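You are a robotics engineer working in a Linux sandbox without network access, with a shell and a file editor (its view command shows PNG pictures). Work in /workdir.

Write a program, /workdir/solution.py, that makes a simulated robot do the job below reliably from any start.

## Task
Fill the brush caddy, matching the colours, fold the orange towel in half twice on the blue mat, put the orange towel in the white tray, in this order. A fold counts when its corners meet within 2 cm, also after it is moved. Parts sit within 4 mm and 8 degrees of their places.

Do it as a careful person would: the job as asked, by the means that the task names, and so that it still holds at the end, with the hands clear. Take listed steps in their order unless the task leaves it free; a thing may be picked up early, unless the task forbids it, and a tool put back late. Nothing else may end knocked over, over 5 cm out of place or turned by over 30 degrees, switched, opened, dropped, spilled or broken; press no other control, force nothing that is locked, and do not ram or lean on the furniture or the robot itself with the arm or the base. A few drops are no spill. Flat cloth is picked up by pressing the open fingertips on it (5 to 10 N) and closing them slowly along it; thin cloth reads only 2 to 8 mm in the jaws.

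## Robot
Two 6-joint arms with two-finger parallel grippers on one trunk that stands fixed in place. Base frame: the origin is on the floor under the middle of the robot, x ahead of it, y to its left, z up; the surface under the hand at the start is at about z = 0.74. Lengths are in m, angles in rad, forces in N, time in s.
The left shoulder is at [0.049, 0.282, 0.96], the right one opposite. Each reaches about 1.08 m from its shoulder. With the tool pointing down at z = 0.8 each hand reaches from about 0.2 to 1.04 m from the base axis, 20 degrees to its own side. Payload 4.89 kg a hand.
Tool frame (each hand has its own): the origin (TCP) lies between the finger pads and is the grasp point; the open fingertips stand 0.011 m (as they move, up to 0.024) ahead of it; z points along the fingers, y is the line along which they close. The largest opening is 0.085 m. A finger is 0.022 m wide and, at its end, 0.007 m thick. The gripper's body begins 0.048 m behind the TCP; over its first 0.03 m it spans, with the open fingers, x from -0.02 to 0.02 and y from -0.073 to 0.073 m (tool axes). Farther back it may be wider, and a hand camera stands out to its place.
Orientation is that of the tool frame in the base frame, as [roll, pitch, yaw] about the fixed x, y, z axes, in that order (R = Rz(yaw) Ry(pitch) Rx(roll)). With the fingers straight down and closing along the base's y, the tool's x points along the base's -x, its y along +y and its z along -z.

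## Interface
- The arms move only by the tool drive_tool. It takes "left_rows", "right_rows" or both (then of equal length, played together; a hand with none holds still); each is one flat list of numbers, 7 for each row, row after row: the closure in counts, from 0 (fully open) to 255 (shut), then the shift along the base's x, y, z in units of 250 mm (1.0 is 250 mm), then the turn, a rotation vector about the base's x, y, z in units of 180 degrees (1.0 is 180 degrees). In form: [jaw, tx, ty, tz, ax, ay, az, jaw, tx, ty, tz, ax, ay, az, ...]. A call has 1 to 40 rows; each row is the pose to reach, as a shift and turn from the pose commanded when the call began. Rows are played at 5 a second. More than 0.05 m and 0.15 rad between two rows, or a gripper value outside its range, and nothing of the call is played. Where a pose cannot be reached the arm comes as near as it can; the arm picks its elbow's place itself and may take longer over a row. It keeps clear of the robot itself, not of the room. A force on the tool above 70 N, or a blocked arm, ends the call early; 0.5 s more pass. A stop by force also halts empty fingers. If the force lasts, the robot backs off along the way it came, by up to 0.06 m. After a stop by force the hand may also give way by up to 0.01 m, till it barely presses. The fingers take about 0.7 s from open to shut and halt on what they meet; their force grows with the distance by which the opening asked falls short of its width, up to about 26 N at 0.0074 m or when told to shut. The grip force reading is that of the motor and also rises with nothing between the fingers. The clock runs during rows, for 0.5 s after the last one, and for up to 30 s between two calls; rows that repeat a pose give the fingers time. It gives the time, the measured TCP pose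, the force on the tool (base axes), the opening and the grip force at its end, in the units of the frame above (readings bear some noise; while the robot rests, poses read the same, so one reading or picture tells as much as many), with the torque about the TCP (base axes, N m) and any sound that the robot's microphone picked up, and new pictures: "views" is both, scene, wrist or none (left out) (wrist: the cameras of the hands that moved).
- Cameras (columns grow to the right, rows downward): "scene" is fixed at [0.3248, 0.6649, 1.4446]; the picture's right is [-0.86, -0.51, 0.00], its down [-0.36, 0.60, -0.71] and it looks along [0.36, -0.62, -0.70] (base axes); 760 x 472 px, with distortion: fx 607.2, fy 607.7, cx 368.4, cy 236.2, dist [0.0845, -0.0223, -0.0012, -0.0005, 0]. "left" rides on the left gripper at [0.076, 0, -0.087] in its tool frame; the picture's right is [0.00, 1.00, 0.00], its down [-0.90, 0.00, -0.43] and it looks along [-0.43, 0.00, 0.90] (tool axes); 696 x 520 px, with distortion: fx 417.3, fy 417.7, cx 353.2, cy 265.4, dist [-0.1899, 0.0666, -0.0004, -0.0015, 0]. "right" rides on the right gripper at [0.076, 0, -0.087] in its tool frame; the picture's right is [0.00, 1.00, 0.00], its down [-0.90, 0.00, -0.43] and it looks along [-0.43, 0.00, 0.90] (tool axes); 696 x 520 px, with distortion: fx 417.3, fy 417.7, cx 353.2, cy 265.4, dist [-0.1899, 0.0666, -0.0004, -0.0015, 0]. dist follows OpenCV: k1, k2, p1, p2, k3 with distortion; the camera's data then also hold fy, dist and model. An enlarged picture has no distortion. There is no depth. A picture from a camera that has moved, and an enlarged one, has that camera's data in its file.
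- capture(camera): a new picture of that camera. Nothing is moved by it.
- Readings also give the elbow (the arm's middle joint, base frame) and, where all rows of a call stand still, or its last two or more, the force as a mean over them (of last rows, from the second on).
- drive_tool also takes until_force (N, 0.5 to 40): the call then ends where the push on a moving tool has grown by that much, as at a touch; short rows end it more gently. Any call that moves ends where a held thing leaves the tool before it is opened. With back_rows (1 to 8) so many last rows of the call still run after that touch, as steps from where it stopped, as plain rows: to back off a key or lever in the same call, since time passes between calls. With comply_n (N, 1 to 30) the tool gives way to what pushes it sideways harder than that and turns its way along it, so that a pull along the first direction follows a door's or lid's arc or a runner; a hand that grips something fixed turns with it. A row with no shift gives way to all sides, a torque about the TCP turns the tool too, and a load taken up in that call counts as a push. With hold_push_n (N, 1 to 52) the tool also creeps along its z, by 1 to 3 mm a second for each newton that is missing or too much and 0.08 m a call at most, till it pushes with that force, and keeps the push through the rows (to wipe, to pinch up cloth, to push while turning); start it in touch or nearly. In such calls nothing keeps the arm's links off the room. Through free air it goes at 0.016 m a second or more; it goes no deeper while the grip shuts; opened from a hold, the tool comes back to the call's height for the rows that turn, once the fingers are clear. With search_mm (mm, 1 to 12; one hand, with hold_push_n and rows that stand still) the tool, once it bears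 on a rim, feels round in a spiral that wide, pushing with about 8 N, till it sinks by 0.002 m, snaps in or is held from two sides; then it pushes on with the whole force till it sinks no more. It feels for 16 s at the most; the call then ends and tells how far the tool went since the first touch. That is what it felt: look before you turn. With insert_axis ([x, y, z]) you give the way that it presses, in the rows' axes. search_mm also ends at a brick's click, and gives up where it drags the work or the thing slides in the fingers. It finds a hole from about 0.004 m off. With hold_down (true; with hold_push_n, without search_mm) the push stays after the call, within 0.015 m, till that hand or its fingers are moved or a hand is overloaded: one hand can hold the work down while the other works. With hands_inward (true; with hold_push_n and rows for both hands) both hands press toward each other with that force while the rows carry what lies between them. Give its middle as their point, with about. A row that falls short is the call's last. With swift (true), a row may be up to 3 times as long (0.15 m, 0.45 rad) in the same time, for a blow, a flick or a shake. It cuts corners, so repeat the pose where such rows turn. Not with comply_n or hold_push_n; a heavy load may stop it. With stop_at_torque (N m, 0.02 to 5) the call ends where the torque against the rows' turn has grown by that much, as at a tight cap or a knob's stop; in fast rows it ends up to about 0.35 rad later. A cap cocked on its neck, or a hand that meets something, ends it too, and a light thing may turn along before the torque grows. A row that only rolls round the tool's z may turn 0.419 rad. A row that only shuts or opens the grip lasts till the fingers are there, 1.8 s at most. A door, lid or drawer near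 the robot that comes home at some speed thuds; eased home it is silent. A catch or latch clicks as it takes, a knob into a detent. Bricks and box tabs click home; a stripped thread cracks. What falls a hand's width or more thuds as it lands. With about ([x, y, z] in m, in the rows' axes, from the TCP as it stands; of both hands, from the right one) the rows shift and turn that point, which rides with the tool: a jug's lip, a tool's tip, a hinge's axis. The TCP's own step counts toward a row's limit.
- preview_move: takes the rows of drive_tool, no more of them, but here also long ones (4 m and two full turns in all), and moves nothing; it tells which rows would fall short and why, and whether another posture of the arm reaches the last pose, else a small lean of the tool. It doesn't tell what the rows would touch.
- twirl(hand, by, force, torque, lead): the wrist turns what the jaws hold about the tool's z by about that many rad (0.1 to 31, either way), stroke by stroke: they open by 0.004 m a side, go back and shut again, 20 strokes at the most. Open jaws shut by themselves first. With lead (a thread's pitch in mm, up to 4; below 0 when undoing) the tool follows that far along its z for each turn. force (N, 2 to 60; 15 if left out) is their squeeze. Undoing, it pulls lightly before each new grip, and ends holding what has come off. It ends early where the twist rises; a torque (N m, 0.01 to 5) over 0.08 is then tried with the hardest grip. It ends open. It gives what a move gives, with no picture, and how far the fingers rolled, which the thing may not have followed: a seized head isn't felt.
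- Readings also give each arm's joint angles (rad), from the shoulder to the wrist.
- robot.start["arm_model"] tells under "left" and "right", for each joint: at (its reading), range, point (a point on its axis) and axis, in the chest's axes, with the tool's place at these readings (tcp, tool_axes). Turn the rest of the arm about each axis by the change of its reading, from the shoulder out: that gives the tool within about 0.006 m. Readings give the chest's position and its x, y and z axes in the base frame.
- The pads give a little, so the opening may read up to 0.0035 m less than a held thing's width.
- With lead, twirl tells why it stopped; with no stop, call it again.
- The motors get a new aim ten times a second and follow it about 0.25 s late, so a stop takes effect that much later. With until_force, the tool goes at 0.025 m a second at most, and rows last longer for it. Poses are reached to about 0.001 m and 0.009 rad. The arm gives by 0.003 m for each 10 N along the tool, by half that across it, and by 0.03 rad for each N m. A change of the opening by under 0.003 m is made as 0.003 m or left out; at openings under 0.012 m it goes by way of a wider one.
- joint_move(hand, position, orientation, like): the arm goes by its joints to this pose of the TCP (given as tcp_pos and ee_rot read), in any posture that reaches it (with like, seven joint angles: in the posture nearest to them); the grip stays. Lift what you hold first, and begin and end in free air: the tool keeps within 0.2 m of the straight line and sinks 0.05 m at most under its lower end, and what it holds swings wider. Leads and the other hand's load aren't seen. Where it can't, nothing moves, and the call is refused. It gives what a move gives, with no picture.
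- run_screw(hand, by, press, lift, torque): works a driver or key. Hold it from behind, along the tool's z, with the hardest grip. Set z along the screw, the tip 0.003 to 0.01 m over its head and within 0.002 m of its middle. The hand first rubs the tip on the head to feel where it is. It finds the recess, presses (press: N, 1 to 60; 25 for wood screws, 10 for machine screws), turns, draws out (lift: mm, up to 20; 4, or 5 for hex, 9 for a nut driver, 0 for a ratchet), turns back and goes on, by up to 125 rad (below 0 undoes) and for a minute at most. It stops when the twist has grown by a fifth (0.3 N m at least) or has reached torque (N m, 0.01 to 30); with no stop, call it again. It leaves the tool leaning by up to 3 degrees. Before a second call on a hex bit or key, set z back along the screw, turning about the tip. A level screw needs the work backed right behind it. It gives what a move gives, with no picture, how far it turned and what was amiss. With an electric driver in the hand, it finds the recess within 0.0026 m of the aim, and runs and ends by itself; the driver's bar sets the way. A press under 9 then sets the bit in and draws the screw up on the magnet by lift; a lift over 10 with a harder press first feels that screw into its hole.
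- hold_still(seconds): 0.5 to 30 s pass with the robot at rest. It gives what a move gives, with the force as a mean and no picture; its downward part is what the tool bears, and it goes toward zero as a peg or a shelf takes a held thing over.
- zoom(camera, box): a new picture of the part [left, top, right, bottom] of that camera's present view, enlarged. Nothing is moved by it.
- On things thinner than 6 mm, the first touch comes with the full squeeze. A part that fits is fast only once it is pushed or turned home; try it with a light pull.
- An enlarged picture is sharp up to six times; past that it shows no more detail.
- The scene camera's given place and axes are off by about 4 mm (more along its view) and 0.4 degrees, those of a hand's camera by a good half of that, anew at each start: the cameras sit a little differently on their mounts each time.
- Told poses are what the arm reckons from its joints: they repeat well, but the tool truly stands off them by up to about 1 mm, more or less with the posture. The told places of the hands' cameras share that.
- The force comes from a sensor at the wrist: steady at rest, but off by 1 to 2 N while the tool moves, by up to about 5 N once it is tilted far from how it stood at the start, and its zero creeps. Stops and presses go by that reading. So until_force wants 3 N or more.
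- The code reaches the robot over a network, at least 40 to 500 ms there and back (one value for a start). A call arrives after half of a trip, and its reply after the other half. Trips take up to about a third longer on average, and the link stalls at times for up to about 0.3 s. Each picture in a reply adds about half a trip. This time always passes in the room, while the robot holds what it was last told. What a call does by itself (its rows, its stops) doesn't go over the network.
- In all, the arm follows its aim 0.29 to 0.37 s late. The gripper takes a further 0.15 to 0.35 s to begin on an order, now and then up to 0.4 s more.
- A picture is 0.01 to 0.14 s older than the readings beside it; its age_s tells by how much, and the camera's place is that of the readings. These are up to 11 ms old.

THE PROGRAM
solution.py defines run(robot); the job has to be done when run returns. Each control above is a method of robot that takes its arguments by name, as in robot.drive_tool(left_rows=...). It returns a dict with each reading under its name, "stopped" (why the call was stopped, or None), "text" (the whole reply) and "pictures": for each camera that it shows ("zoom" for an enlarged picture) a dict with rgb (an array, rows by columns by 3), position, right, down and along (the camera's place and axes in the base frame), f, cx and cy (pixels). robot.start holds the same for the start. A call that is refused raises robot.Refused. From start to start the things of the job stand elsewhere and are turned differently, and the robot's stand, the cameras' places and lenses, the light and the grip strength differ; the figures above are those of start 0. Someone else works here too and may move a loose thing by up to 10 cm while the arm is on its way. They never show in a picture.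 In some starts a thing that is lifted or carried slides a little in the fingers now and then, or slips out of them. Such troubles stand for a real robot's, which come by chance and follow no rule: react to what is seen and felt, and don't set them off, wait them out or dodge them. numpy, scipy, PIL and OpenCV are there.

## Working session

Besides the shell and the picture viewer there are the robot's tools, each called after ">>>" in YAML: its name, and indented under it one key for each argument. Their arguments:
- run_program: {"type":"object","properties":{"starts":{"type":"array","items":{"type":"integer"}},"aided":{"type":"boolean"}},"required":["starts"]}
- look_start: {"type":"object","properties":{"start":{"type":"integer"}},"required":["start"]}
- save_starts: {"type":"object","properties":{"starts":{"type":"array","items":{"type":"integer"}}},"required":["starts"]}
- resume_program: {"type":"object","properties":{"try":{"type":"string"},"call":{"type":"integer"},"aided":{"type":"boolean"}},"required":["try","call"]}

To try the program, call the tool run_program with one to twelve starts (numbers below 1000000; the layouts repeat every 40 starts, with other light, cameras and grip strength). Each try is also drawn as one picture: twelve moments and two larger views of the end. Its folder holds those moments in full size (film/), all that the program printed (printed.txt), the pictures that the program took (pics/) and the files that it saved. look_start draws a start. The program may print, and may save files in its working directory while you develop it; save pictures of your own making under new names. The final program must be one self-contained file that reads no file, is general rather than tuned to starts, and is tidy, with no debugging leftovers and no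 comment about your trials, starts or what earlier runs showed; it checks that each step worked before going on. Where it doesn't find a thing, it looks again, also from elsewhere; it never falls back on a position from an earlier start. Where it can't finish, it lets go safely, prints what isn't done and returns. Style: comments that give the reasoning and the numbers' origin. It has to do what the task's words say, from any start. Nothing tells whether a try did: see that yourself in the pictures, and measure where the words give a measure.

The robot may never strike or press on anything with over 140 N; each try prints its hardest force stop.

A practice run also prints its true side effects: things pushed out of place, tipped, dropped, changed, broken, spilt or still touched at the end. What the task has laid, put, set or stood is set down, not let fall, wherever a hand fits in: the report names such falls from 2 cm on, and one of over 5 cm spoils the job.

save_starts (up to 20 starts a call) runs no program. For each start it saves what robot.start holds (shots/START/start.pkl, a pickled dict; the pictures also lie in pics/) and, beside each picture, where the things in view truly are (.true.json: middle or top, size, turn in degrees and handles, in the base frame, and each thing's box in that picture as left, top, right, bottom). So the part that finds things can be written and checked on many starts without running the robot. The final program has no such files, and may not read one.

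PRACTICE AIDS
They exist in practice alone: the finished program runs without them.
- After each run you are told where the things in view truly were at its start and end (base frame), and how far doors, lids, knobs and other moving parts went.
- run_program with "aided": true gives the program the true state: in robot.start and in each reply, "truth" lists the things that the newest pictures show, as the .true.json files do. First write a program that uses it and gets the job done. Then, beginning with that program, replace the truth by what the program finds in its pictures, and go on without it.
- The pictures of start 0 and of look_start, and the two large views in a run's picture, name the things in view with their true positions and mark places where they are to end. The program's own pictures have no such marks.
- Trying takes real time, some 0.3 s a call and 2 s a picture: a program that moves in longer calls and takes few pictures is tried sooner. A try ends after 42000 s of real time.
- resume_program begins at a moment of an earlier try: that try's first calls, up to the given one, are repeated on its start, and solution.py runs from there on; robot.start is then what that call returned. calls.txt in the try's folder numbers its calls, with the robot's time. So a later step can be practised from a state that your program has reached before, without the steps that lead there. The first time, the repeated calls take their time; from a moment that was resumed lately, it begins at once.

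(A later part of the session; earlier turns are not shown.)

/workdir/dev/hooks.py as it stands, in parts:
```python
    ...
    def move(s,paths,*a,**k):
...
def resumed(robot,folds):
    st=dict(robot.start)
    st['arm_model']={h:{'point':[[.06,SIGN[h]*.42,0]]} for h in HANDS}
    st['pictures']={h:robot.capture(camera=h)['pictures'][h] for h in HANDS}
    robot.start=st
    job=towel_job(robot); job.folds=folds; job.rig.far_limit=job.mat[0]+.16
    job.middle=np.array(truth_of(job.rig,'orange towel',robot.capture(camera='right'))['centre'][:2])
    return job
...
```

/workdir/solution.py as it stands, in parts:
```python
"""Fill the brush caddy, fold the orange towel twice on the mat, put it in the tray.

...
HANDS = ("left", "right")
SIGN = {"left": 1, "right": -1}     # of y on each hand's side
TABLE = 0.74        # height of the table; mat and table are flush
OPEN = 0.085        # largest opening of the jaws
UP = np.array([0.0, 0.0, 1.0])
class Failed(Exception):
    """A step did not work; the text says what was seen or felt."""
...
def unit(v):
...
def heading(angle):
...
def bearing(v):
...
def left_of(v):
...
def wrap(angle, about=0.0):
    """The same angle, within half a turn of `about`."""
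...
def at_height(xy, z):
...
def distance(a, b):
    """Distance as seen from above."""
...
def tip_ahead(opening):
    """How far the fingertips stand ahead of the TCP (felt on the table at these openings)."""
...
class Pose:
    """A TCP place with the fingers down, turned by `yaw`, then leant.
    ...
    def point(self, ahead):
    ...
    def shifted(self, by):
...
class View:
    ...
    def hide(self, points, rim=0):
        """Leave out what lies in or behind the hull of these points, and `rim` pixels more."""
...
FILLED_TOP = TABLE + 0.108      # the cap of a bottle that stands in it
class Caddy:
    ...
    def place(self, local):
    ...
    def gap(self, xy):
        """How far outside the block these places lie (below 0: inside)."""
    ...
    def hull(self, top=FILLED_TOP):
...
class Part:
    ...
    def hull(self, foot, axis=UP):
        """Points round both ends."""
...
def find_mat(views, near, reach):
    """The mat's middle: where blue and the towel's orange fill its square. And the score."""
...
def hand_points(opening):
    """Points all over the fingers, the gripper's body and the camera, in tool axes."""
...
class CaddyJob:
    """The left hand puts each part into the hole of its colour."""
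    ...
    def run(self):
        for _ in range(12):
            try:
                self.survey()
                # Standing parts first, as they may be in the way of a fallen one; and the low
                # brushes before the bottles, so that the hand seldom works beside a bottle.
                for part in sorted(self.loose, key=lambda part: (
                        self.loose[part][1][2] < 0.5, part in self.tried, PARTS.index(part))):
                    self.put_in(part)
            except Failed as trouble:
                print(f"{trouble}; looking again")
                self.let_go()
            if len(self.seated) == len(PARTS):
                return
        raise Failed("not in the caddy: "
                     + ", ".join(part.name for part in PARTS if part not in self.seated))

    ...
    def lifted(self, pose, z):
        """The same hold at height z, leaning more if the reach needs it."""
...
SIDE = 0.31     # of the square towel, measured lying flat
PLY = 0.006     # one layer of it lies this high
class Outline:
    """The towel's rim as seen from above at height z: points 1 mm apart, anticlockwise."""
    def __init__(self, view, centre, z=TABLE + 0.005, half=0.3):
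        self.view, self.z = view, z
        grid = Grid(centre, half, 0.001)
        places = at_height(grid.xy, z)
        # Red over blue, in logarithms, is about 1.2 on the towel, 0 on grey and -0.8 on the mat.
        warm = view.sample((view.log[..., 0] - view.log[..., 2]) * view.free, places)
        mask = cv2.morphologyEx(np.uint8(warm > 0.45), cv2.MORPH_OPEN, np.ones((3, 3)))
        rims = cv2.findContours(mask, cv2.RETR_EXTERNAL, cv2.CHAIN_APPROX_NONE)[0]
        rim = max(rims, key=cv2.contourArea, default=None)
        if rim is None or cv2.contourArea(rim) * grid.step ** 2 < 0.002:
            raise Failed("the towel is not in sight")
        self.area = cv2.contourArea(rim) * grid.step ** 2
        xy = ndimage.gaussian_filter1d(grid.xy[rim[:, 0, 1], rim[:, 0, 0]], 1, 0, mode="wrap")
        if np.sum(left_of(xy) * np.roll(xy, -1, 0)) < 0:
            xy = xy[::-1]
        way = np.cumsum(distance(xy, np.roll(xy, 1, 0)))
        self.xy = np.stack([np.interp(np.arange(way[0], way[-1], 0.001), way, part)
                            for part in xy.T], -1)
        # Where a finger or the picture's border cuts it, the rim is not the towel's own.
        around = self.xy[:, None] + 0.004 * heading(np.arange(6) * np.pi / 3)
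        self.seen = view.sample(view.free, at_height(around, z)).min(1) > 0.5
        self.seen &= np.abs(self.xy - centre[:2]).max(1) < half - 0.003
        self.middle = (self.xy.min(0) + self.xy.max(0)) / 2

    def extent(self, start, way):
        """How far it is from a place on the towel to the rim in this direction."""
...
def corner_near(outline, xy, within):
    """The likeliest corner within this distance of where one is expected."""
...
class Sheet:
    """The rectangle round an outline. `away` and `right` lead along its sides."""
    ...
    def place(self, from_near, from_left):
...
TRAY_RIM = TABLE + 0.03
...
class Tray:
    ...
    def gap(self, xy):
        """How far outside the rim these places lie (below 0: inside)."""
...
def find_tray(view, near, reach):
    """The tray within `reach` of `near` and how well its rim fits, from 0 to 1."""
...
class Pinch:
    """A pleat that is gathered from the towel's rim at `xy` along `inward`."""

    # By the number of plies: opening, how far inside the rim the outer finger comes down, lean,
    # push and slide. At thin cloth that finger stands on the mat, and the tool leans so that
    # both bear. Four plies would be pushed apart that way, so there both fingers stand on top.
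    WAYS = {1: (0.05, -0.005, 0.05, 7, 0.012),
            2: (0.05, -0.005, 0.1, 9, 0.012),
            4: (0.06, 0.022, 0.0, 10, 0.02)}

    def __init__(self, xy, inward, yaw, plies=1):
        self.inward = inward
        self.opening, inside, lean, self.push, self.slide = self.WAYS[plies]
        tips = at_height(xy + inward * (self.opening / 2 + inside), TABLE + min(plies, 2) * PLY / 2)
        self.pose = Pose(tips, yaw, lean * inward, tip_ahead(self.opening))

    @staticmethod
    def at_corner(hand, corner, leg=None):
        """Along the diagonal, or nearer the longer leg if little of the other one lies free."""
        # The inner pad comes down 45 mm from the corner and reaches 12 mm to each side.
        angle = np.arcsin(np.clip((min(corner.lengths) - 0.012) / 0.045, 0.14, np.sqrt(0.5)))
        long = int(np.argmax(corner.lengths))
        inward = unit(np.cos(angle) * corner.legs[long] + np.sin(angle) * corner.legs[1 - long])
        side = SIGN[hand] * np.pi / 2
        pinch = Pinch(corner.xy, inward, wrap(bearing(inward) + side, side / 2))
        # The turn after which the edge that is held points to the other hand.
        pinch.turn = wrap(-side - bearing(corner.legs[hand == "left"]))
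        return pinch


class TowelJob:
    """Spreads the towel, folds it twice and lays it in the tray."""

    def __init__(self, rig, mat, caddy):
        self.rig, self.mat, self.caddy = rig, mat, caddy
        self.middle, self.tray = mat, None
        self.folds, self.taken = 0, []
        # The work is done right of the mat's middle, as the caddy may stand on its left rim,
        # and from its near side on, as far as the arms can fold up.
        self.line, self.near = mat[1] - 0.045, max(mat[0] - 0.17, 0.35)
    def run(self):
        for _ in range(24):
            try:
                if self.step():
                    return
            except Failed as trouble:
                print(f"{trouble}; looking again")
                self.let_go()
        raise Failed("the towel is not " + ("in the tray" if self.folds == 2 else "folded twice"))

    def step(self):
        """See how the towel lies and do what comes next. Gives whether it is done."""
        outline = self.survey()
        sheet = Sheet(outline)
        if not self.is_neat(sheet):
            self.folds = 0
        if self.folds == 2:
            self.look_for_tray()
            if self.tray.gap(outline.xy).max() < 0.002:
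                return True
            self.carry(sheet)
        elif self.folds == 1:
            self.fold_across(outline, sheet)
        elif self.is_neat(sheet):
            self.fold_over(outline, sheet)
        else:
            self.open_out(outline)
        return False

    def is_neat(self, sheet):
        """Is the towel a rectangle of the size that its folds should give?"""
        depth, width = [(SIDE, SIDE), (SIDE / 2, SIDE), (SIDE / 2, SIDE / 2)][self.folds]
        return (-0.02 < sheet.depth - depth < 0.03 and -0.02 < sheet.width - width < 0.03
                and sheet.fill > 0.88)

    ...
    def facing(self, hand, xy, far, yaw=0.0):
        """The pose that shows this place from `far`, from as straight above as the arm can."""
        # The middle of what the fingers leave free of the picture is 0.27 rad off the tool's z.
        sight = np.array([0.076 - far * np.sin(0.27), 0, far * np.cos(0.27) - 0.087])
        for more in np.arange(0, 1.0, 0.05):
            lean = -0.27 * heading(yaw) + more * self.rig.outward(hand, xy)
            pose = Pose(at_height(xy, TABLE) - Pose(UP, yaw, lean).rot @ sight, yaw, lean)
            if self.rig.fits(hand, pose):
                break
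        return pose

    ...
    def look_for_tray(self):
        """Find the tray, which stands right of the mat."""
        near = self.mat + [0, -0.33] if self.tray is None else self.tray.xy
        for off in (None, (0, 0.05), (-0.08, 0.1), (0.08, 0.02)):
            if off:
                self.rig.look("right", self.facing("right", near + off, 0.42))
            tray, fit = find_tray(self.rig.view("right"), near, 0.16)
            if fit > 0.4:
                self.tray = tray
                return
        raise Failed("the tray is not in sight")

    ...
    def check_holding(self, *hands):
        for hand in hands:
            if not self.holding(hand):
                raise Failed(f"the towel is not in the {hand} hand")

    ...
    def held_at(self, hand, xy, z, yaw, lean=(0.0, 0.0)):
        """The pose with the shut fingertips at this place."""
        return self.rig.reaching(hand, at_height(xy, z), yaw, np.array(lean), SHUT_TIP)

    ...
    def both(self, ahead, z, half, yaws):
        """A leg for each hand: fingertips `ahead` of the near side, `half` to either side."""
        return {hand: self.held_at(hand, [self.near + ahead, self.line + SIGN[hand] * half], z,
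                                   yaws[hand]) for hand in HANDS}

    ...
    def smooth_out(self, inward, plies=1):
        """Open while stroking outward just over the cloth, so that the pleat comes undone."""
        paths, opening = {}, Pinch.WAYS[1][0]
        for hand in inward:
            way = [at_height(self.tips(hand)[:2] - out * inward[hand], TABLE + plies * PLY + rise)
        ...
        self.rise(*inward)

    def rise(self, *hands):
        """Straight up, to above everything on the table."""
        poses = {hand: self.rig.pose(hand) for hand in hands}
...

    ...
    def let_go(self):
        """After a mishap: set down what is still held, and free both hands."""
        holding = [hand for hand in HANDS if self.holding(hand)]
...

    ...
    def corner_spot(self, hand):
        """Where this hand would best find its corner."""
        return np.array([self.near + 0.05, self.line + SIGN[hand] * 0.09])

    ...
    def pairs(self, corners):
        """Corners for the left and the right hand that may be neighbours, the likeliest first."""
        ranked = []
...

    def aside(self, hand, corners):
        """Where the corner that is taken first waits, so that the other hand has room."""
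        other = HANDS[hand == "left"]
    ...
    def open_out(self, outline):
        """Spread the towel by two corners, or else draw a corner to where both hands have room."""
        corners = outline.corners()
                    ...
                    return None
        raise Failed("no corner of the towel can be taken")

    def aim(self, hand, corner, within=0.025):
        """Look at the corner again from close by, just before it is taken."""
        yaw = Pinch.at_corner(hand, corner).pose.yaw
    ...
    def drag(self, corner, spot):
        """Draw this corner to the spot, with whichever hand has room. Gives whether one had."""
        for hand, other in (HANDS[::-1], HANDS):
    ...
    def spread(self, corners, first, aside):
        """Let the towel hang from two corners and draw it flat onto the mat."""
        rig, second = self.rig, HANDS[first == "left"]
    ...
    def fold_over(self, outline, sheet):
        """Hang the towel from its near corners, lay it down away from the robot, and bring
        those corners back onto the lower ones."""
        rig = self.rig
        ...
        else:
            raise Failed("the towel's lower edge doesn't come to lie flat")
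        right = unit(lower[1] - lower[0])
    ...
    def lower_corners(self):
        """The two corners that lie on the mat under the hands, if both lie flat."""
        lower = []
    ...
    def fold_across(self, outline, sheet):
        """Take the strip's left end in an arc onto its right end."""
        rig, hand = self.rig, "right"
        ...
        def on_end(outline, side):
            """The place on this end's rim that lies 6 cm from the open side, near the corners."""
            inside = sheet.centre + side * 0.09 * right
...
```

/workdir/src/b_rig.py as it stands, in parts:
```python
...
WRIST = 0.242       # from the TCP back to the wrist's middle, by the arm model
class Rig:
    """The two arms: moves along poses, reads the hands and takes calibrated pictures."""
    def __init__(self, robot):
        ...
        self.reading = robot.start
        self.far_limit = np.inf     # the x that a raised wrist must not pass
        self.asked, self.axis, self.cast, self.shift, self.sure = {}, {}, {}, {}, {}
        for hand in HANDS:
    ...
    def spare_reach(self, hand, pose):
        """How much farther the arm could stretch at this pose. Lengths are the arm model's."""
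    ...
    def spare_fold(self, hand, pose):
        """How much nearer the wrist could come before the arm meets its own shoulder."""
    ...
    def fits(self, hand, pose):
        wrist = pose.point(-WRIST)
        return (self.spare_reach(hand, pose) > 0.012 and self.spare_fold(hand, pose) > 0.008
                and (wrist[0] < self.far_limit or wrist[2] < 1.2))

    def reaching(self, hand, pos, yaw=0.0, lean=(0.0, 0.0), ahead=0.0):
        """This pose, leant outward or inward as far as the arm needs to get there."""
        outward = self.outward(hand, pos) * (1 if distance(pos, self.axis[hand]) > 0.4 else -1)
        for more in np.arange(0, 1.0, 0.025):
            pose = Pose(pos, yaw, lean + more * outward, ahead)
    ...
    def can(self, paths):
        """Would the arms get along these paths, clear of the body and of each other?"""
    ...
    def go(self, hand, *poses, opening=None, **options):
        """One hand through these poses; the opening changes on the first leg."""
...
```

```bash
cd /workdir && cp -r src src_bak1 && python3 - <<'EOF'
import re
p='src/b_rig.py'; s=open(p).read()
s=s.replace("""        self.far_limit = np.inf     # the x that a raised wrist must not pass
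""","""        # The x that a raised wrist must not pass, and the y that no wrist may pass to the right.
        self.far_limit, self.right_limit = np.inf, -np.inf
""")
s=s.replace("""        return (self.spare_reach(hand, pose) > 0.012 and self.spare_fold(hand, pose) > 0.008
                and (wrist[0] < self.far_limit or wrist[2] < 1.2))
""","""        return (self.spare_reach(hand, pose) > 0.012 and self.spare_fold(hand, pose) > 0.008
                and (wrist[0] < self.far_limit or wrist[2] < 1.2))
""")
s=s.replace("""        \"\"\"This pose, leant outward or inward as far as the arm needs to get there.\"\"\"
        outward = self.outward(hand, pos) * (1 if distance(pos, self.axis[hand]) > 0.4 else -1)
""","""        \"\"\"This pose, leant as far as the arm needs to get there and to keep within its limits.\"\"\"
        most = np.arcsin(np.clip((pos[1] - self.right_limit) / (WRIST + ahead), -0.7, 1))
        lean = np.minimum(lean, [np.inf, most])
        far_off = distance(Pose(pos, yaw, lean, ahead).point(-WRIST), self.axis[hand]) > 0.4
        outward = self.outward(hand, pos) * (1 if far_off else -1)
""")
open(p,'w').write(s)
EOF
cat > src/f_towel.py <<'EOF'


# ---------------------------------------------------------------- folding the towel

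SHUT_TIP = tip_ahead(0)
HELD = 0.027    # a pinched corner is held this far inside both its edges
HALF = SIDE / 2 - HELD      # so the hands hold an edge straight at twice this apart


def turned(v, angle):
    return np.cos(angle) * v + np.sin(angle) * left_of(v)


def other(hand):
    return HANDS[hand == "left"]


class Pinch:
    """A pleat that is gathered from the towel's rim at `xy` along `inward`.

    The outer finger stands on the mat, so that the lowest ply is taken too, and the tool leans
    so that the inner one bears as well. `tilt` is a further lean, about the jaws' line.
    """

    # By the number of plies: opening, lean, push, and the least that the jaws read with all held.
    WAYS = {1: (0.05, 0.05, 7, 0.0015), 2: (0.05, 0.1, 9, 0.0055), 4: (0.07, 0.2, 10, 0.009)}

    def __init__(self, xy, inward, yaw, plies=1, tilt=0.0):
        self.inward = inward
        self.opening, lean, self.push, self.least = self.WAYS[plies]
        height = TABLE + min(plies * PLY / 2, 0.008) + 0.011 * abs(tilt)
        self.pose = Pose(at_height(xy + inward * (self.opening / 2 - 0.005), height), yaw,
                         lean * inward + tilt * left_of(inward), tip_ahead(self.opening))

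    @staticmethod
    def at_corner(hand, corner, tilt=0.0):
        """Along the diagonal, or nearer the longer leg if little of the other one lies free."""
        # The inner pad comes down 45 mm from the corner and reaches 12 mm to each side.
        angle = np.arcsin(np.clip((min(corner.lengths) - 0.012) / 0.045, 0.14, np.sqrt(0.5)))
        long = int(np.argmax(corner.lengths))
        inward = unit(np.cos(angle) * corner.legs[long] + np.sin(angle) * corner.legs[1 - long])
        side = SIGN[hand] * np.pi / 2
        pinch = Pinch(corner.xy, inward, wrap(bearing(inward) + side, side / 2), tilt=tilt)
        # The turn after which the edge that is held points to the other hand.
        pinch.turn = wrap(-side - bearing(corner.legs[hand == "left"]))
        return pinch


class TowelJob:
    """Spreads the towel, folds it twice and lays it in the tray."""

    def __init__(self, rig, mat, caddy):
        self.rig, self.mat, self.caddy = rig, mat, caddy
        self.middle, self.tray = mat, None
        self.folds, self.spreads, self.taken = 0, 0, []
        # The towel is spread from the mat's near side on, as far as the arms can fold up. Its
        # middle line keeps from the tray on the right as far as the caddy on the left allows.
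        self.near = max(mat[0] - 0.17, 0.35)
        for self.line in mat[1] - np.arange(0.005, 0.046, 0.005):
            edge = np.array([self.near, self.line + SIDE / 2]) + np.outer(np.arange(34), [0.01, 0])
            if caddy.gap(edge).min() > 0.025 and caddy.gap(edge[0]) > 0.1:
                break

    def run(self):
        for _ in range(24):
            try:
                if self.step():
                    return
            except Failed as trouble:
                print(f"{trouble}; looking again")
                self.let_go()
        raise Failed("the towel is not " + ("in the tray" if self.folds == 2 else "folded twice"))

    def step(self):
        """See how the towel lies and do what comes next. Gives whether it is done."""
        if self.tray is None:
            self.look_for_tray()
        outline = self.survey()
        sheet = Sheet(outline)
        if not self.is_neat(sheet):
            self.folds = 0
        if self.folds == 2:
            self.look_for_tray()
            if self.tray.gap(outline.xy).max() < 0.002:
                return True
            self.carry(sheet)
        elif self.folds == 1:
            self.fold_across(outline, sheet)
        elif corners := self.flat_corners(outline, sheet):
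            self.fold_over(corners)
        else:
            self.open_out(outline)
        return False

    def is_neat(self, sheet):
        """Is the towel a rectangle of the size that its folds should give?"""
        depth, width = [(SIDE, SIDE), (SIDE / 2, SIDE), (SIDE / 2, SIDE / 2)][self.folds]
        return (-0.02 < sheet.depth - depth < 0.03 and -0.02 < sheet.width - width < 0.03
                and sheet.fill > 0.88)

    def flat_corners(self, outline, sheet):
        """The near corners, if the towel lies open and no pleat would get into a pinch there."""
        if not self.is_neat(sheet):
            return None
        # A towel that has been spread several times will get no flatter.
        free = 0.055 if self.spreads < 3 else 0.03
        corners = {hand: corner for corner in outline.corners() for hand in HANDS
                   if distance(corner.xy, sheet.place(0, sheet.width * (hand == "right"))) < 0.025
                   and min(corner.lengths) > free
                   and self.room(hand, self.corner_pinch(hand, corner)) > 0.005}
        return corners if len(corners) == 2 else None

    # ------------------------------------------------------------ looking

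    def facing(self, hand, xy, far, yaw=0.0):
        """The pose that shows this place from `far`, from as straight above as the arm can."""
        # The middle of what the fingers leave free of the picture is 0.27 rad off the tool's z.
        beside, ahead = 0.076 - far * np.sin(0.27), far * np.cos(0.27) - 0.087
        return self.rig.reaching(hand, at_height(xy + beside * heading(yaw), TABLE + 0.27 * beside),
                                 yaw, -0.27 * heading(yaw), ahead)

    def outline(self, hand, centre):
        view = self.rig.view(hand)
        view.hide(self.caddy.hull(), 2)     # its wood is nearly the towel's colour
        return Outline(view, centre, TABLE + 2 ** self.folds * PLY - 0.001)

    def look(self, hand, xy, far, yaw=0.0):
        self.rig.look(hand, self.facing(hand, xy, far, yaw), opening=OPEN)
        return self.outline(hand, xy)

    def park(self, hand):
        """Where a hand waits, out of the other one's way and picture."""
        y = max(self.line + 0.33, 0.05) if hand == "left" else self.line - 0.26
        return self.rig.reaching(hand, [self.near, y, 1.05], 0.0, (0, 0.15 * SIGN[hand]))

    def survey(self):
        """The whole outline of the towel."""
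        self.rig.go("left", self.park("left"), opening=OPEN, roughly=True)
        far = (0.45, 0.36, 0.3)[self.folds]
        for _ in range(4):
            try:
                outline = self.look("right", self.middle, far)
            except Failed:
                # It is looked for at the mat's middle, and from there once round.
                lost = distance(self.middle, self.mat) > 0.01
                self.middle = self.mat + (0 if lost else 0.2 * heading(self.rig.reading["time_s"]))
                self.folds = 0
                raise
            moved, self.middle = distance(outline.middle, self.middle), outline.middle
            if not outline.seen.all():
                far = min(far + 0.05, 0.5)
            elif far > 0.4 and np.ptp(outline.xy, axis=0).max() < 0.3 and not self.folds:
                far = 0.38      # a heap is small, and its hems show better from nearer by
            elif moved < 0.04:
                break
        return outline

    def look_for_tray(self):
        """Find the tray, which stands right of the mat; first in the picture at hand."""
        near = self.mat + [0, -0.33] if self.tray is None else self.tray.xy
        for off in ([None] if self.tray else []) + [(0, 0.03), (-0.08, 0.08), (0.08, 0)]:
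            if off:
                self.rig.go("left", self.park("left"), opening=OPEN, roughly=True)
                self.rig.look("right", self.facing("right", near + off, 0.42), opening=OPEN)
            tray, fit = find_tray(self.rig.view("right"), near, 0.16)
            if fit > 0.4:       # a true fit gives 0.6 to 0.9, a false one about 0.1
                self.tray = tray
                return
        raise Failed("the tray is not in sight")

    # ------------------------------------------------------------ handling cloth

    def clearance(self, pose, opening):
        """The hand's least gap to the caddy and to the tray's rim."""
        points = pose.pos + hand_points(opening) @ pose.rot.T
        return min([0.1, *self.caddy.gap(points[points[:, 2] < FILLED_TOP + 0.005, :2]),
                    *abs(self.tray.gap(points[points[:, 2] < TRAY_RIM + 0.005, :2]))])

    def room(self, hand, pinch):
        """The least of the hand's clearance and of what the arm has to spare at this pinch."""
        return min(self.clearance(pinch.pose, pinch.opening),
                   self.rig.spare_reach(hand, pinch.pose.shifted(0.03 * UP)),
                   self.rig.spare_fold(hand, pinch.pose),
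                   pinch.pose.point(-WRIST)[1] - self.rig.right_limit + 0.02)

    def roomiest(self, hand, pinches):
        """The first of these pinches that has room to spare, else the one with most."""
        return max(pinches, key=lambda pinch: min(self.room(hand, pinch), 0.012))

    def corner_pinch(self, hand, corner):
        tilts = sorted(0.05 * np.arange(-9, 10), key=abs)
        return self.roomiest(hand, (Pinch.at_corner(hand, corner, tilt) for tilt in tilts))

    def holding(self, hand):
        """Shut on nothing the jaws read 0; a pleat of one ply reads 3 mm or more."""
        return not self.rig.asked[hand] and self.rig.opening(hand) > 0.0015

    def check_holding(self, *hands):
        for hand in hands:
            if not self.holding(hand):
                raise Failed(f"the towel is not in the {hand} hand")

    def tips(self, hand):
        return self.rig.pose(hand).point(SHUT_TIP)

    def held_at(self, hand, xy, z, yaw, lean=(0.0, 0.0)):
        """The pose with the shut fingertips at this place."""
        return self.rig.reaching(hand, at_height(xy, z), yaw, lean, SHUT_TIP)

    def pinch(self, pinches):
        """Press the open fingertips on the cloth, shut them slowly and lift a little."""
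        rig, way = self.rig, next(iter(pinches.values()))

        def each(leg):
            return {hand: leg(hand, pinch) for hand, pinch in pinches.items()}

        rig.move(each(lambda hand, pinch: [(self.above(hand, pinch.pose, 0.09), way.opening),
                                           (pinch.pose.shifted(0.025 * UP), None)]), rest=1)
        rig.move(each(lambda hand, pinch: [(pinch.pose.shifted(0.002 * UP), None)]),
                 speed=0.02, until_force=6)
        rig.move(each(lambda hand, pinch: [(None, None)]), least=3, hold_push_n=way.push)
        # Sliding inward while they shut, the fingers take the cloth well up between the pads.
        rig.move(each(lambda hand, pinch: [
            (rig.pose(hand).shifted(at_height(0.012 * pinch.inward, 0)), 0.0)]),
            least=round(way.opening / 0.007), rest=2, hold_push_n=way.push)
        rig.move(each(lambda hand, pinch: [(rig.pose(hand).shifted(0.02 * UP), None)]), speed=0.1)
        if min(map(rig.opening, pinches)) < way.least:
            raise Failed("the fingers didn't get all plies of the towel")

    def above(self, hand, pose, by):
        """The same fingertips' place this much higher, leaning more if the reach needs it."""
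        return self.rig.reaching(hand, pose.point(SHUT_TIP) + by * UP, pose.yaw, pose.lean, SHUT_TIP)

    def rise(self, *hands):
        """Straight up, to above everything on the table."""
        poses = {hand: self.rig.pose(hand) for hand in hands}
        self.rig.move({hand: [(self.above(hand, pose, max(0.9 - pose.pos[2], 0)), None)]
                       for hand, pose in poses.items()}, roughly=True)

    def both(self, ahead, z, half, yaws):
        """A leg for each hand: fingertips `ahead` of the near side, `half` to either side."""
        return {hand: self.held_at(hand, [self.near + ahead, self.line + SIGN[hand] * half], z,
                                   yaws[hand]) for hand in HANDS}

    def together(self, *legs, **options):
        self.rig.move({hand: [(leg[hand], None) for leg in legs] for hand in HANDS}, **options)
        self.check_holding(*HANDS)

    def smooth_out(self, inward, plies=1):
        """Open while stroking outward just over the cloth, so that the pleat comes undone."""
        paths, opening = {}, Pinch.WAYS[1][0]

        def stroke(hand, out, rise=0.003):
            tips = at_height(self.tips(hand)[:2] - out * inward[hand], TABLE + plies * PLY + rise)
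            return self.rig.reaching(hand, tips, self.rig.pose(hand).yaw, ahead=tip_ahead(opening))

        for hand in inward:
            for out in np.arange(0.07, 0, -0.01):
                if self.clearance(stroke(hand, out), opening) > 0.008:
                    break
            paths[hand] = [(pose, opening) for pose in (
                stroke(hand, min(out, opening / 2)), stroke(hand, out), stroke(hand, out, 0.05))]
        self.rig.move(paths, speed=0.06, roughly=True)
        self.rise(*inward)

    def let_go(self):
        """After a mishap: set down what is still held, and free both hands."""
        rig = self.rig
        holding = [hand for hand in HANDS if self.holding(hand)]
        for hand in HANDS:
            if hand not in holding:
                rig.go(hand, opening=max(rig.opening(hand), 0.04), roughly=True)
                self.rise(hand)
                rig.go(hand, self.park(hand), roughly=True)
        if not holding:
            return
        tips = {hand: self.tips(hand) for hand in holding}
        height = max(tip[2] for tip in tips.values())
        # Cloth that hangs is drawn from far to near as it comes down, so that it lands spread.
        if height > TABLE + 0.14 and not self.folds:
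            middle = np.mean(list(tips.values()), 0)
            ways = [(0.25, min(height, 1.1)), (0.04, TABLE + 0.014)]
            self.middle = np.array([self.near + 0.15, self.line])
            paths = {hand: [[self.near + ahead, self.line + tips[hand][1] - middle[1], z]
                            for ahead, z in ways] for hand in holding}
        else:
            paths = {hand: [at_height(tips[hand], TABLE + 0.014 + self.folds * PLY)] for hand in holding}
        rig.move({hand: [(self.held_at(hand, tip, tip[2], rig.pose(hand).yaw), None) for tip in path]
                  for hand, path in paths.items()}, speed=0.1, roughly=True)
        rig.move({hand: [(None, 0.045)] for hand in holding}, rest=1, roughly=True)
        self.rise(*holding)

    # ------------------------------------------------------------ spreading

    def corner_spot(self, hand):
        """Where this hand would best find its corner."""
        return np.array([self.near + 0.05, self.line + SIGN[hand] * 0.09])

    def pairs(self, corners):
        """Corners for the left and the right hand that may be neighbours, the likeliest first."""
        ranked = []
        for pair in itertools.permutations(corners, 2):
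            apart, true = distance(pair[0].xy, pair[1].xy), pair[0].score * pair[1].score
            turn = max(abs(Pinch.at_corner(*each).turn) for each in zip(HANDS, pair))
            first, last = corners.index(pair[0]), corners.index(pair[1])
            between = (corners + corners)[first + 1:last + len(corners) * (last < first)]
            # One of them has to lie well open, to be still free when the other has been lifted.
            if ((0.1 if true > 0.2 else 0.2) < apart < SIDE + 0.02 and turn < 1.9
                    and max(min(corner.lengths) for corner in pair) > 0.033):
                free = sum(min(*corner.lengths, 0.05) for corner in pair)
                again = sum(distance([corner.xy for corner in pair], old).max() < 0.03
                            for old in self.taken)
                ranked.append((true + 0.3 * (pair[0].score + pair[1].score) + 15 * free - 0.2 * turn
                               - sum(corner.score for corner in between) - 0.7 * again, pair))
        return [pair for _, pair in sorted(ranked, key=lambda trial: -trial[0])]

    def aside(self, hand, corners, pinches):
        """Where the corner that is taken first waits, so that the other hand has room."""
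        stays, pinch = corners[other(hand)].xy, pinches[other(hand)].pose
        between = corners[hand].xy - stays
        apart = np.clip(np.linalg.norm(between) - 0.03, 0.22, 0.25)
        for toward in (0.0, 0.5, 1.0, 2.0):     # along the edge if it can, else more to its side
            xy = stays + apart * unit(unit(between) + [0, toward * SIGN[hand]])
            pose = self.held_at(hand, xy, TABLE + 0.09, pinches[hand].pose.yaw)
            look = self.facing(other(hand), stays, 0.25, pinch.yaw)
            if self.clearance(pose, 0.02) > 0.015 and self.rig.can({
                    hand: [(pinches[hand].pose, None)] + [(pose, None)] * 3,
                    other(hand): [(self.park(other(hand)), None)] * 2 + [(look, None), (pinch, None)]}):
                return pose
        return None

    def open_out(self, outline):
        """Spread the towel by two corners, or else draw a corner to where both hands have room."""
        corners = outline.corners()
        for pair in self.pairs(corners)[:1]:
            self.taken.append([corner.xy for corner in pair])
            held = dict(zip(HANDS, pair))
            pinches = {hand: self.corner_pinch(hand, held[hand]) for hand in HANDS}
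            rooms = {hand: self.room(hand, pinches[hand]) for hand in HANDS}
            # The more covered corner is taken first, as lifting the other one might bury it.
            first = min(HANDS, key=lambda hand: min(*held[hand].lengths, 0.04))
            aside = min(rooms.values()) > 0.008 and self.aside(first, held, pinches)
            if aside:
                self.spread(held, first, aside)
                return
            worst = first if min(rooms.values()) > 0.008 else min(HANDS, key=rooms.get)
            if self.drag(held[worst], self.corner_spot(worst)):
                return
        for corner in sorted(corners, key=lambda corner: -corner.score - 10 * min(corner.lengths)):
            spot = self.corner_spot(HANDS[int(corner.xy[1] < outline.middle[1])])
            if distance(corner.xy, spot) > 0.06 and self.drag(corner, spot):
                return
        raise Failed("no corner of the towel can be taken")

    def aim(self, hand, corner, within=0.025):
        """Look at the corner again from close by, just before it is taken."""
        yaw = Pinch.at_corner(hand, corner).pose.yaw
        for _ in range(2):
            seen = corner_near(self.look(hand, corner.xy, 0.25, yaw), corner.xy, within)
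            moved, corner, within = distance(seen.xy, corner.xy), seen, 0.025
            if moved < 0.03:
                break
        pinch = self.corner_pinch(hand, corner)
        if self.room(hand, pinch) < 0.003:
            raise Failed(f"the {hand} hand has no room at its corner")
        return pinch

    def drag(self, corner, spot):
        """Draw this corner to the spot, with whichever hand has room. Gives whether one had."""
        rig = self.rig
        for hand in HANDS[::-1]:
            pinch, park = self.corner_pinch(hand, corner), self.park(other(hand))
            end = self.held_at(hand, spot, TABLE + 0.012, pinch.pose.yaw)
            if self.room(hand, pinch) > 0.008 and self.clearance(end, 0.05) > 0.008 and rig.can({
                    hand: [(pinch.pose, None), (end, None)], other(hand): [(park, None)] * 2}):
                rig.go(other(hand), park, roughly=True)
                pinch = self.aim(hand, corner)
                self.pinch({hand: pinch})
                rig.go(hand, *(self.held_at(hand, corner.xy + part * (spot - corner.xy), TABLE + z,
                                            pinch.pose.yaw)
                               for part, z in ((0.1, 0.05), (0.5, 0.07), (1, 0.012))), speed=0.1)
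                self.smooth_out({hand: pinch.inward})
                self.middle = self.middle + 0.7 * (spot - corner.xy)
                return True
        return False

    def spread(self, corners, first, aside):
        """Let the towel hang from two corners and draw it flat onto the mat."""
        rig, second = self.rig, other(first)
        rig.go(second, self.park(second), roughly=True)
        pinches = {first: self.aim(first, corners[first])}
        self.pinch(pinches)
        rig.go(first, aside, speed=0.1)
        self.check_holding(first)
        pinches[second] = self.aim(second, corners[second], within=0.07)
        self.pinch({second: pinches[second]})
        yaws = {hand: pinch.pose.yaw + pinch.turn for hand, pinch in pinches.items()}
        half = min(distance(*map(self.tips, HANDS)) / 2, 0.12)
        self.together(self.both(0.12, 0.95, half, yaws), self.both(0.15, 1.1, half, yaws),
                      speed=0.15, rest=2)
        self.together(self.both(0.15, 1.1, SIDE / 2 - 0.008, yaws), speed=0.015, until_force=3)
        half = distance(*map(self.tips, HANDS)) / 2 - 0.003
        self.together(self.both(0.27, 1.1, half, yaws), speed=0.15, rest=3)
        self.together(*(self.both(ahead, z, half, yaws) for ahead, z in (
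            (0.27, 1.045), (0.05, 0.785), (0.0, TABLE + 0.01))), speed=0.12)
        self.smooth_out({hand: turned(pinch.inward, pinch.turn) for hand, pinch in pinches.items()})
        self.spreads += 1
        self.middle = np.array([self.near + 0.13, self.line])

    # ------------------------------------------------------------ folding

    def fold_over(self, corners):
        """Hang the towel from its near corners, lay it down away from the robot, and bring
        those corners back onto the lower ones."""
        self.rig.move({hand: [(self.facing(hand, corners[hand].xy, 0.25, SIGN[hand] * np.pi / 4), OPEN)]
                       for hand in HANDS}, rest=1, roughly=True, views="wrist")
        self.pinch({hand: self.corner_pinch(hand, corner_near(
            self.outline(hand, corners[hand].xy), corners[hand].xy, 0.02)) for hand in HANDS})

        def leg(ahead, z, degrees):
            return self.both(ahead, z, HALF, {hand: SIGN[hand] * np.radians(degrees) for hand in HANDS})

        for _ in range(3):
            self.together(leg(0.05, 0.925, 70), leg(-0.04, 1.045, 100), speed=0.15, rest=2)
            self.together(leg(0.06, 1.01, 100), leg(0.13, 0.965, 100), leg(0.18, 0.885, 45),
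                          leg(0.1, 0.835, 45), speed=0.12, rest=1, views="wrist")
            lower = self.lower_corners()
            if lower:
                break
        else:
            self.together(leg(0.05, 0.925, 70), leg(0.15, 1.1, 45), speed=0.15)
            raise Failed("the towel's lower edge doesn't come to lie flat")
        right = unit(lower[1] - lower[0])
        away = left_of(right)
        # The second fold leaves the inner ply 18 mm longer than the outer one. Laid half of that
        # to the right, it ends half of that off at either end.
        middle = (lower[0] + lower[1]) / 2 + HELD * away + 0.008 * right
        self.together({hand: self.held_at(hand, middle - SIGN[hand] * HALF * right, TABLE + 0.016,
                                          bearing(away) + SIGN[hand] * np.pi / 4)
                       for hand in HANDS}, speed=0.1)
        self.smooth_out({hand: unit(away + SIGN[hand] * right) for hand in HANDS}, plies=2)
        self.folds, self.middle = 1, middle + (SIDE / 4 - HELD) * away

    def lower_corners(self):
        """The two corners that lie on the mat under the hands, if both lie flat."""
        lower = []
        for hand in HANDS:
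            expected = np.array([self.near, self.line + SIGN[hand] * SIDE / 2])
            near = [corner for corner in self.outline(hand, expected).corners()
                    if distance(corner.xy, expected) < 0.07 and corner.score > 0.3]
            if not near:
                return None
            lower.append(min(near, key=lambda corner: distance(corner.xy, expected)).xy)
        return lower if abs(distance(*lower) - SIDE) < 0.015 else None

    def fold_across(self, outline, sheet):
        """Take the strip's left end in an arc onto its right end."""
        rig, hand = self.rig, "right"
        right, away, yaw = sheet.right, sheet.away, bearing(sheet.away)

        def on_end(outline, side):
            """The place on this end's rim that lies 6 cm from the open side, near the corners."""
            inside = sheet.centre + side * 0.09 * right
            inside = inside + (0.06 - outline.extent(inside, -away)) * away
            return inside + outline.extent(inside, side * right) * side * right

        def over(xy, along, z, back=0.0):
            return self.held_at(hand, xy + along * right, TABLE + z, yaw, -back * right)

        start = on_end(outline, -1)
        self.pinch({hand: Pinch(start, right, yaw, plies=2)})
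        rig.go(hand, over(start, 0.04, 0.045), over(start, 0.08, 0.1), over(start, 0.15, 0.125),
               speed=0.12, rest=1, views="wrist")
        self.check_holding(hand)
        # The lying half slides a little as the other one is lifted, so its end is measured now.
        end = on_end(self.outline(hand, sheet.centre), 1)
        # The 4 cm of cloth that are gathered in the jaws fall outward as the hand draws off.
        rig.go(hand, over(end, -0.085, 0.09, 0.2), over(end, -0.04, 0.04, 0.3), speed=0.12)
        self.check_holding(hand)
        rig.go(hand, opening=0.04, rest=1)
        rig.go(hand, over(end, -0.015, 0.045, 0.3), over(end, -0.015, 0.1, 0.3), speed=0.08)
        self.rise(hand)
        self.folds, self.middle = 2, sheet.centre + SIDE / 4 * right

    def carry(self, sheet):
        """Let the packet hang from its open corner, where the pinch keeps all four corners
        together, and lay it into the tray with its closed corner first."""
        rig, hand = self.rig, "right"
        # Along the diagonal; or from the near side, if the tray leaves no room for that.
        ways = [(turned(sheet.away, angle), 0.04 * (np.pi / 4 - angle)) for angle in (np.pi / 4, 0.5, 0.25, 0)]
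        pinch = self.roomiest(hand, (
            Pinch(sheet.place(0.003, sheet.width - 0.003 - along), inward,
                  bearing(inward) - np.pi / 2, plies=4) for inward, along in ways))
        if self.room(hand, pinch) < 0.003:
            raise Failed("the hand has no room between the folded towel and the tray")
        self.pinch({hand: pinch})
        held = self.tips(hand)[:2]
        hangs = sheet.place(sheet.depth, 0) - held
        free = np.linalg.norm(hangs) - 0.015
        # A quarter turn takes the held corner to the tray's left, so the arm keeps off the wall.
        turn = wrap(self.tray.yaw - bearing(sheet.away)) - np.pi / 2
        goal = self.tray.xy + turned(held - sheet.centre + 0.008 * pinch.inward, turn)

        def over(xy, along, z, turn):
            return self.held_at(hand, xy + along * turned(unit(hangs), turn), TABLE + z,
                                pinch.pose.yaw + turn, 0.3 * turned(pinch.inward, turn))

        rig.go(hand, over(held, 0.015, 0.07, 0), over(held, 0.07, free + 0.07, 0), speed=0.1)
        rig.go(hand, over(goal, 0.7 * free, free + 0.07, turn), speed=0.12, rest=2)
        self.check_holding(hand)
        rig.go(hand, over(goal, 0.7 * free, free + 0.02, turn),
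               over(goal, 0.35 * free, 0.7 * free + 0.004, turn),
               over(goal, 0.1 * free, 0.35 * free + 0.004, turn), over(goal, 0, 0.024, turn), speed=0.08)
        self.middle = self.tray.xy
        rig.go(hand, over(goal, -0.005, 0.036, turn), opening=0.04, least=3, rest=1)
        rig.go(hand, over(goal, -0.015, 0.076, turn), speed=0.08)
        self.rise(hand)
EOF
cat > src/g_run.py <<'EOF'


# ---------------------------------------------------------------- the whole job

def look_for_mat(rig):
    """The mat's middle. Everything else is looked for from there."""
    mat, _ = find_mat([rig.view(hand) for hand in HANDS], np.array([0.62, -0.2]), 0.35)
    for off in ((-0.12, -0.22), (-0.15, -0.1), (-0.05, -0.2), (-0.2, -0.2)):
        view = rig.look("right", rig.reaching("right", at_height(mat + off, 1.1), 0.0, (-0.1, -0.1)),
                        opening=OPEN)
        before = mat
        mat, score = find_mat([view], mat, 0.15)
        if score > 0.3 and distance(mat, before) < 0.1:
            return mat
    raise Failed("the blue mat is not in sight")


def run(robot):
    rig = Rig(robot)
    to_do = ["fill the caddy", "fold the towel twice and put it in the tray"]
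    try:
        mat = look_for_mat(rig)
        # A shelf hangs over the table 25 cm beyond the mat's middle and a wall stands 50 cm to
        # its right. The wrist and forearm reach up to 9 and 15 cm beyond the wrist's middle.
        rig.far_limit, rig.right_limit = mat[0] + 0.16, mat[1] - 0.3
        filling = CaddyJob(rig, mat)
        filling.run()
        del to_do[0]
        TowelJob(rig, mat, filling.caddy).run()
    except Failed as trouble:
        print(f"Gave up: {trouble}. Not done: {'; '.join(to_do)}.")
    else:
        print("Done: the caddy is filled and the folded towel lies in the tray.")
EOF
sed -i 's/job.rig.far_limit=job.mat\[0\]+.16/job.rig.far_limit=job.mat[0]+.16; job.rig.right_limit=job.mat[1]-.3/' dev/hooks.py
sed -i 's/rig.far_limit=job.mat\[0\]+.16/rig.far_limit=job.mat[0]+.16; rig.right_limit=job.mat[1]-.3/' dev/tail3.py
cat src/*.py dev/hooks.py dev/tail3.py > solution.py && python3 -c "import solution" && ls shots | wc -l && python3 - <<'EOF'
exec(open('/workdir/dev/off.py').read())
import inspect,geo
print(inspect.getsource(geo))
EOF
```

```text
40
import numpy as np, cv2, json, pickle
def cam(p):
    R=np.array([p['right'],p['down'],p['along']],float)
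    K=np.array([[p['f'],0,p['cx']],[0,p.get('fy',p['f']),p['cy']],[0,0,1]],float)
    d=np.array(p.get('dist',[0]*5),float)
    return np.array(p['position'],float),R,K,d
def project(p,P):
    o,R,K,d=cam(p)
    Q=(np.asarray(P,float)-o)@R.T
    x=Q[...,0]/Q[...,2]; y=Q[...,1]/Q[...,2]
    r2=x*x+y*y
    k=1+d[0]*r2+d[1]*r2*r2+d[4]*r2**3
    xd=x*k+2*d[2]*x*y+d[3]*(r2+2*x*x); yd=y*k+d[2]*(r2+2*y*y)+2*d[3]*x*y
    return np.stack([K[0,0]*xd+K[0,2],K[1,1]*yd+K[1,2]],-1)
def topview(p,c,half,res,z):
    # rows: x ascending (down), cols: y ascending (right) - like the wrist camera
    n=int(2*half/res)
    a=(np.arange(n)+.5)*res-half
    X,Y=np.meshgrid(c[0]+a,c[1]+a,indexing='ij')
    uv=project(p,np.stack([X,Y,np.full_like(X,z)],-1)).astype(np.float32)
    return cv2.remap(p['rgb'],uv[...,0],uv[...,1],cv2.INTER_CUBIC)
def truth(s):
    T={}
    for c in ['scene','left','right']:
        for t in json.load(open(f'/workdir/shots/{s}/pics/000_{c}.true.json'))['things']:
            T[t['name']]=t
    return T
def start(s): return pickle.load(open(f'/workdir/shots/{s}/start.pkl','rb'))
```

```bash
cd /workdir && python3 - <<'EOF'
p='src/f_towel.py'; s=open(p).read()
s=s.replace("""        return self.rig.reaching(hand, at_height(xy + beside * heading(yaw), TABLE + 0.27 * beside),
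                                 yaw, -0.27 * heading(yaw), ahead)""","""        return self.rig.reaching(hand, at_height(xy + beside * heading(yaw), TABLE), yaw,
                                 -0.27 * heading(yaw), ahead)""")
open(p,'w').write(s)
EOF
cat src/*.py dev/hooks.py dev/tail3.py > solution.py && python3 -c "import solution"
```

```text
(no output)
```

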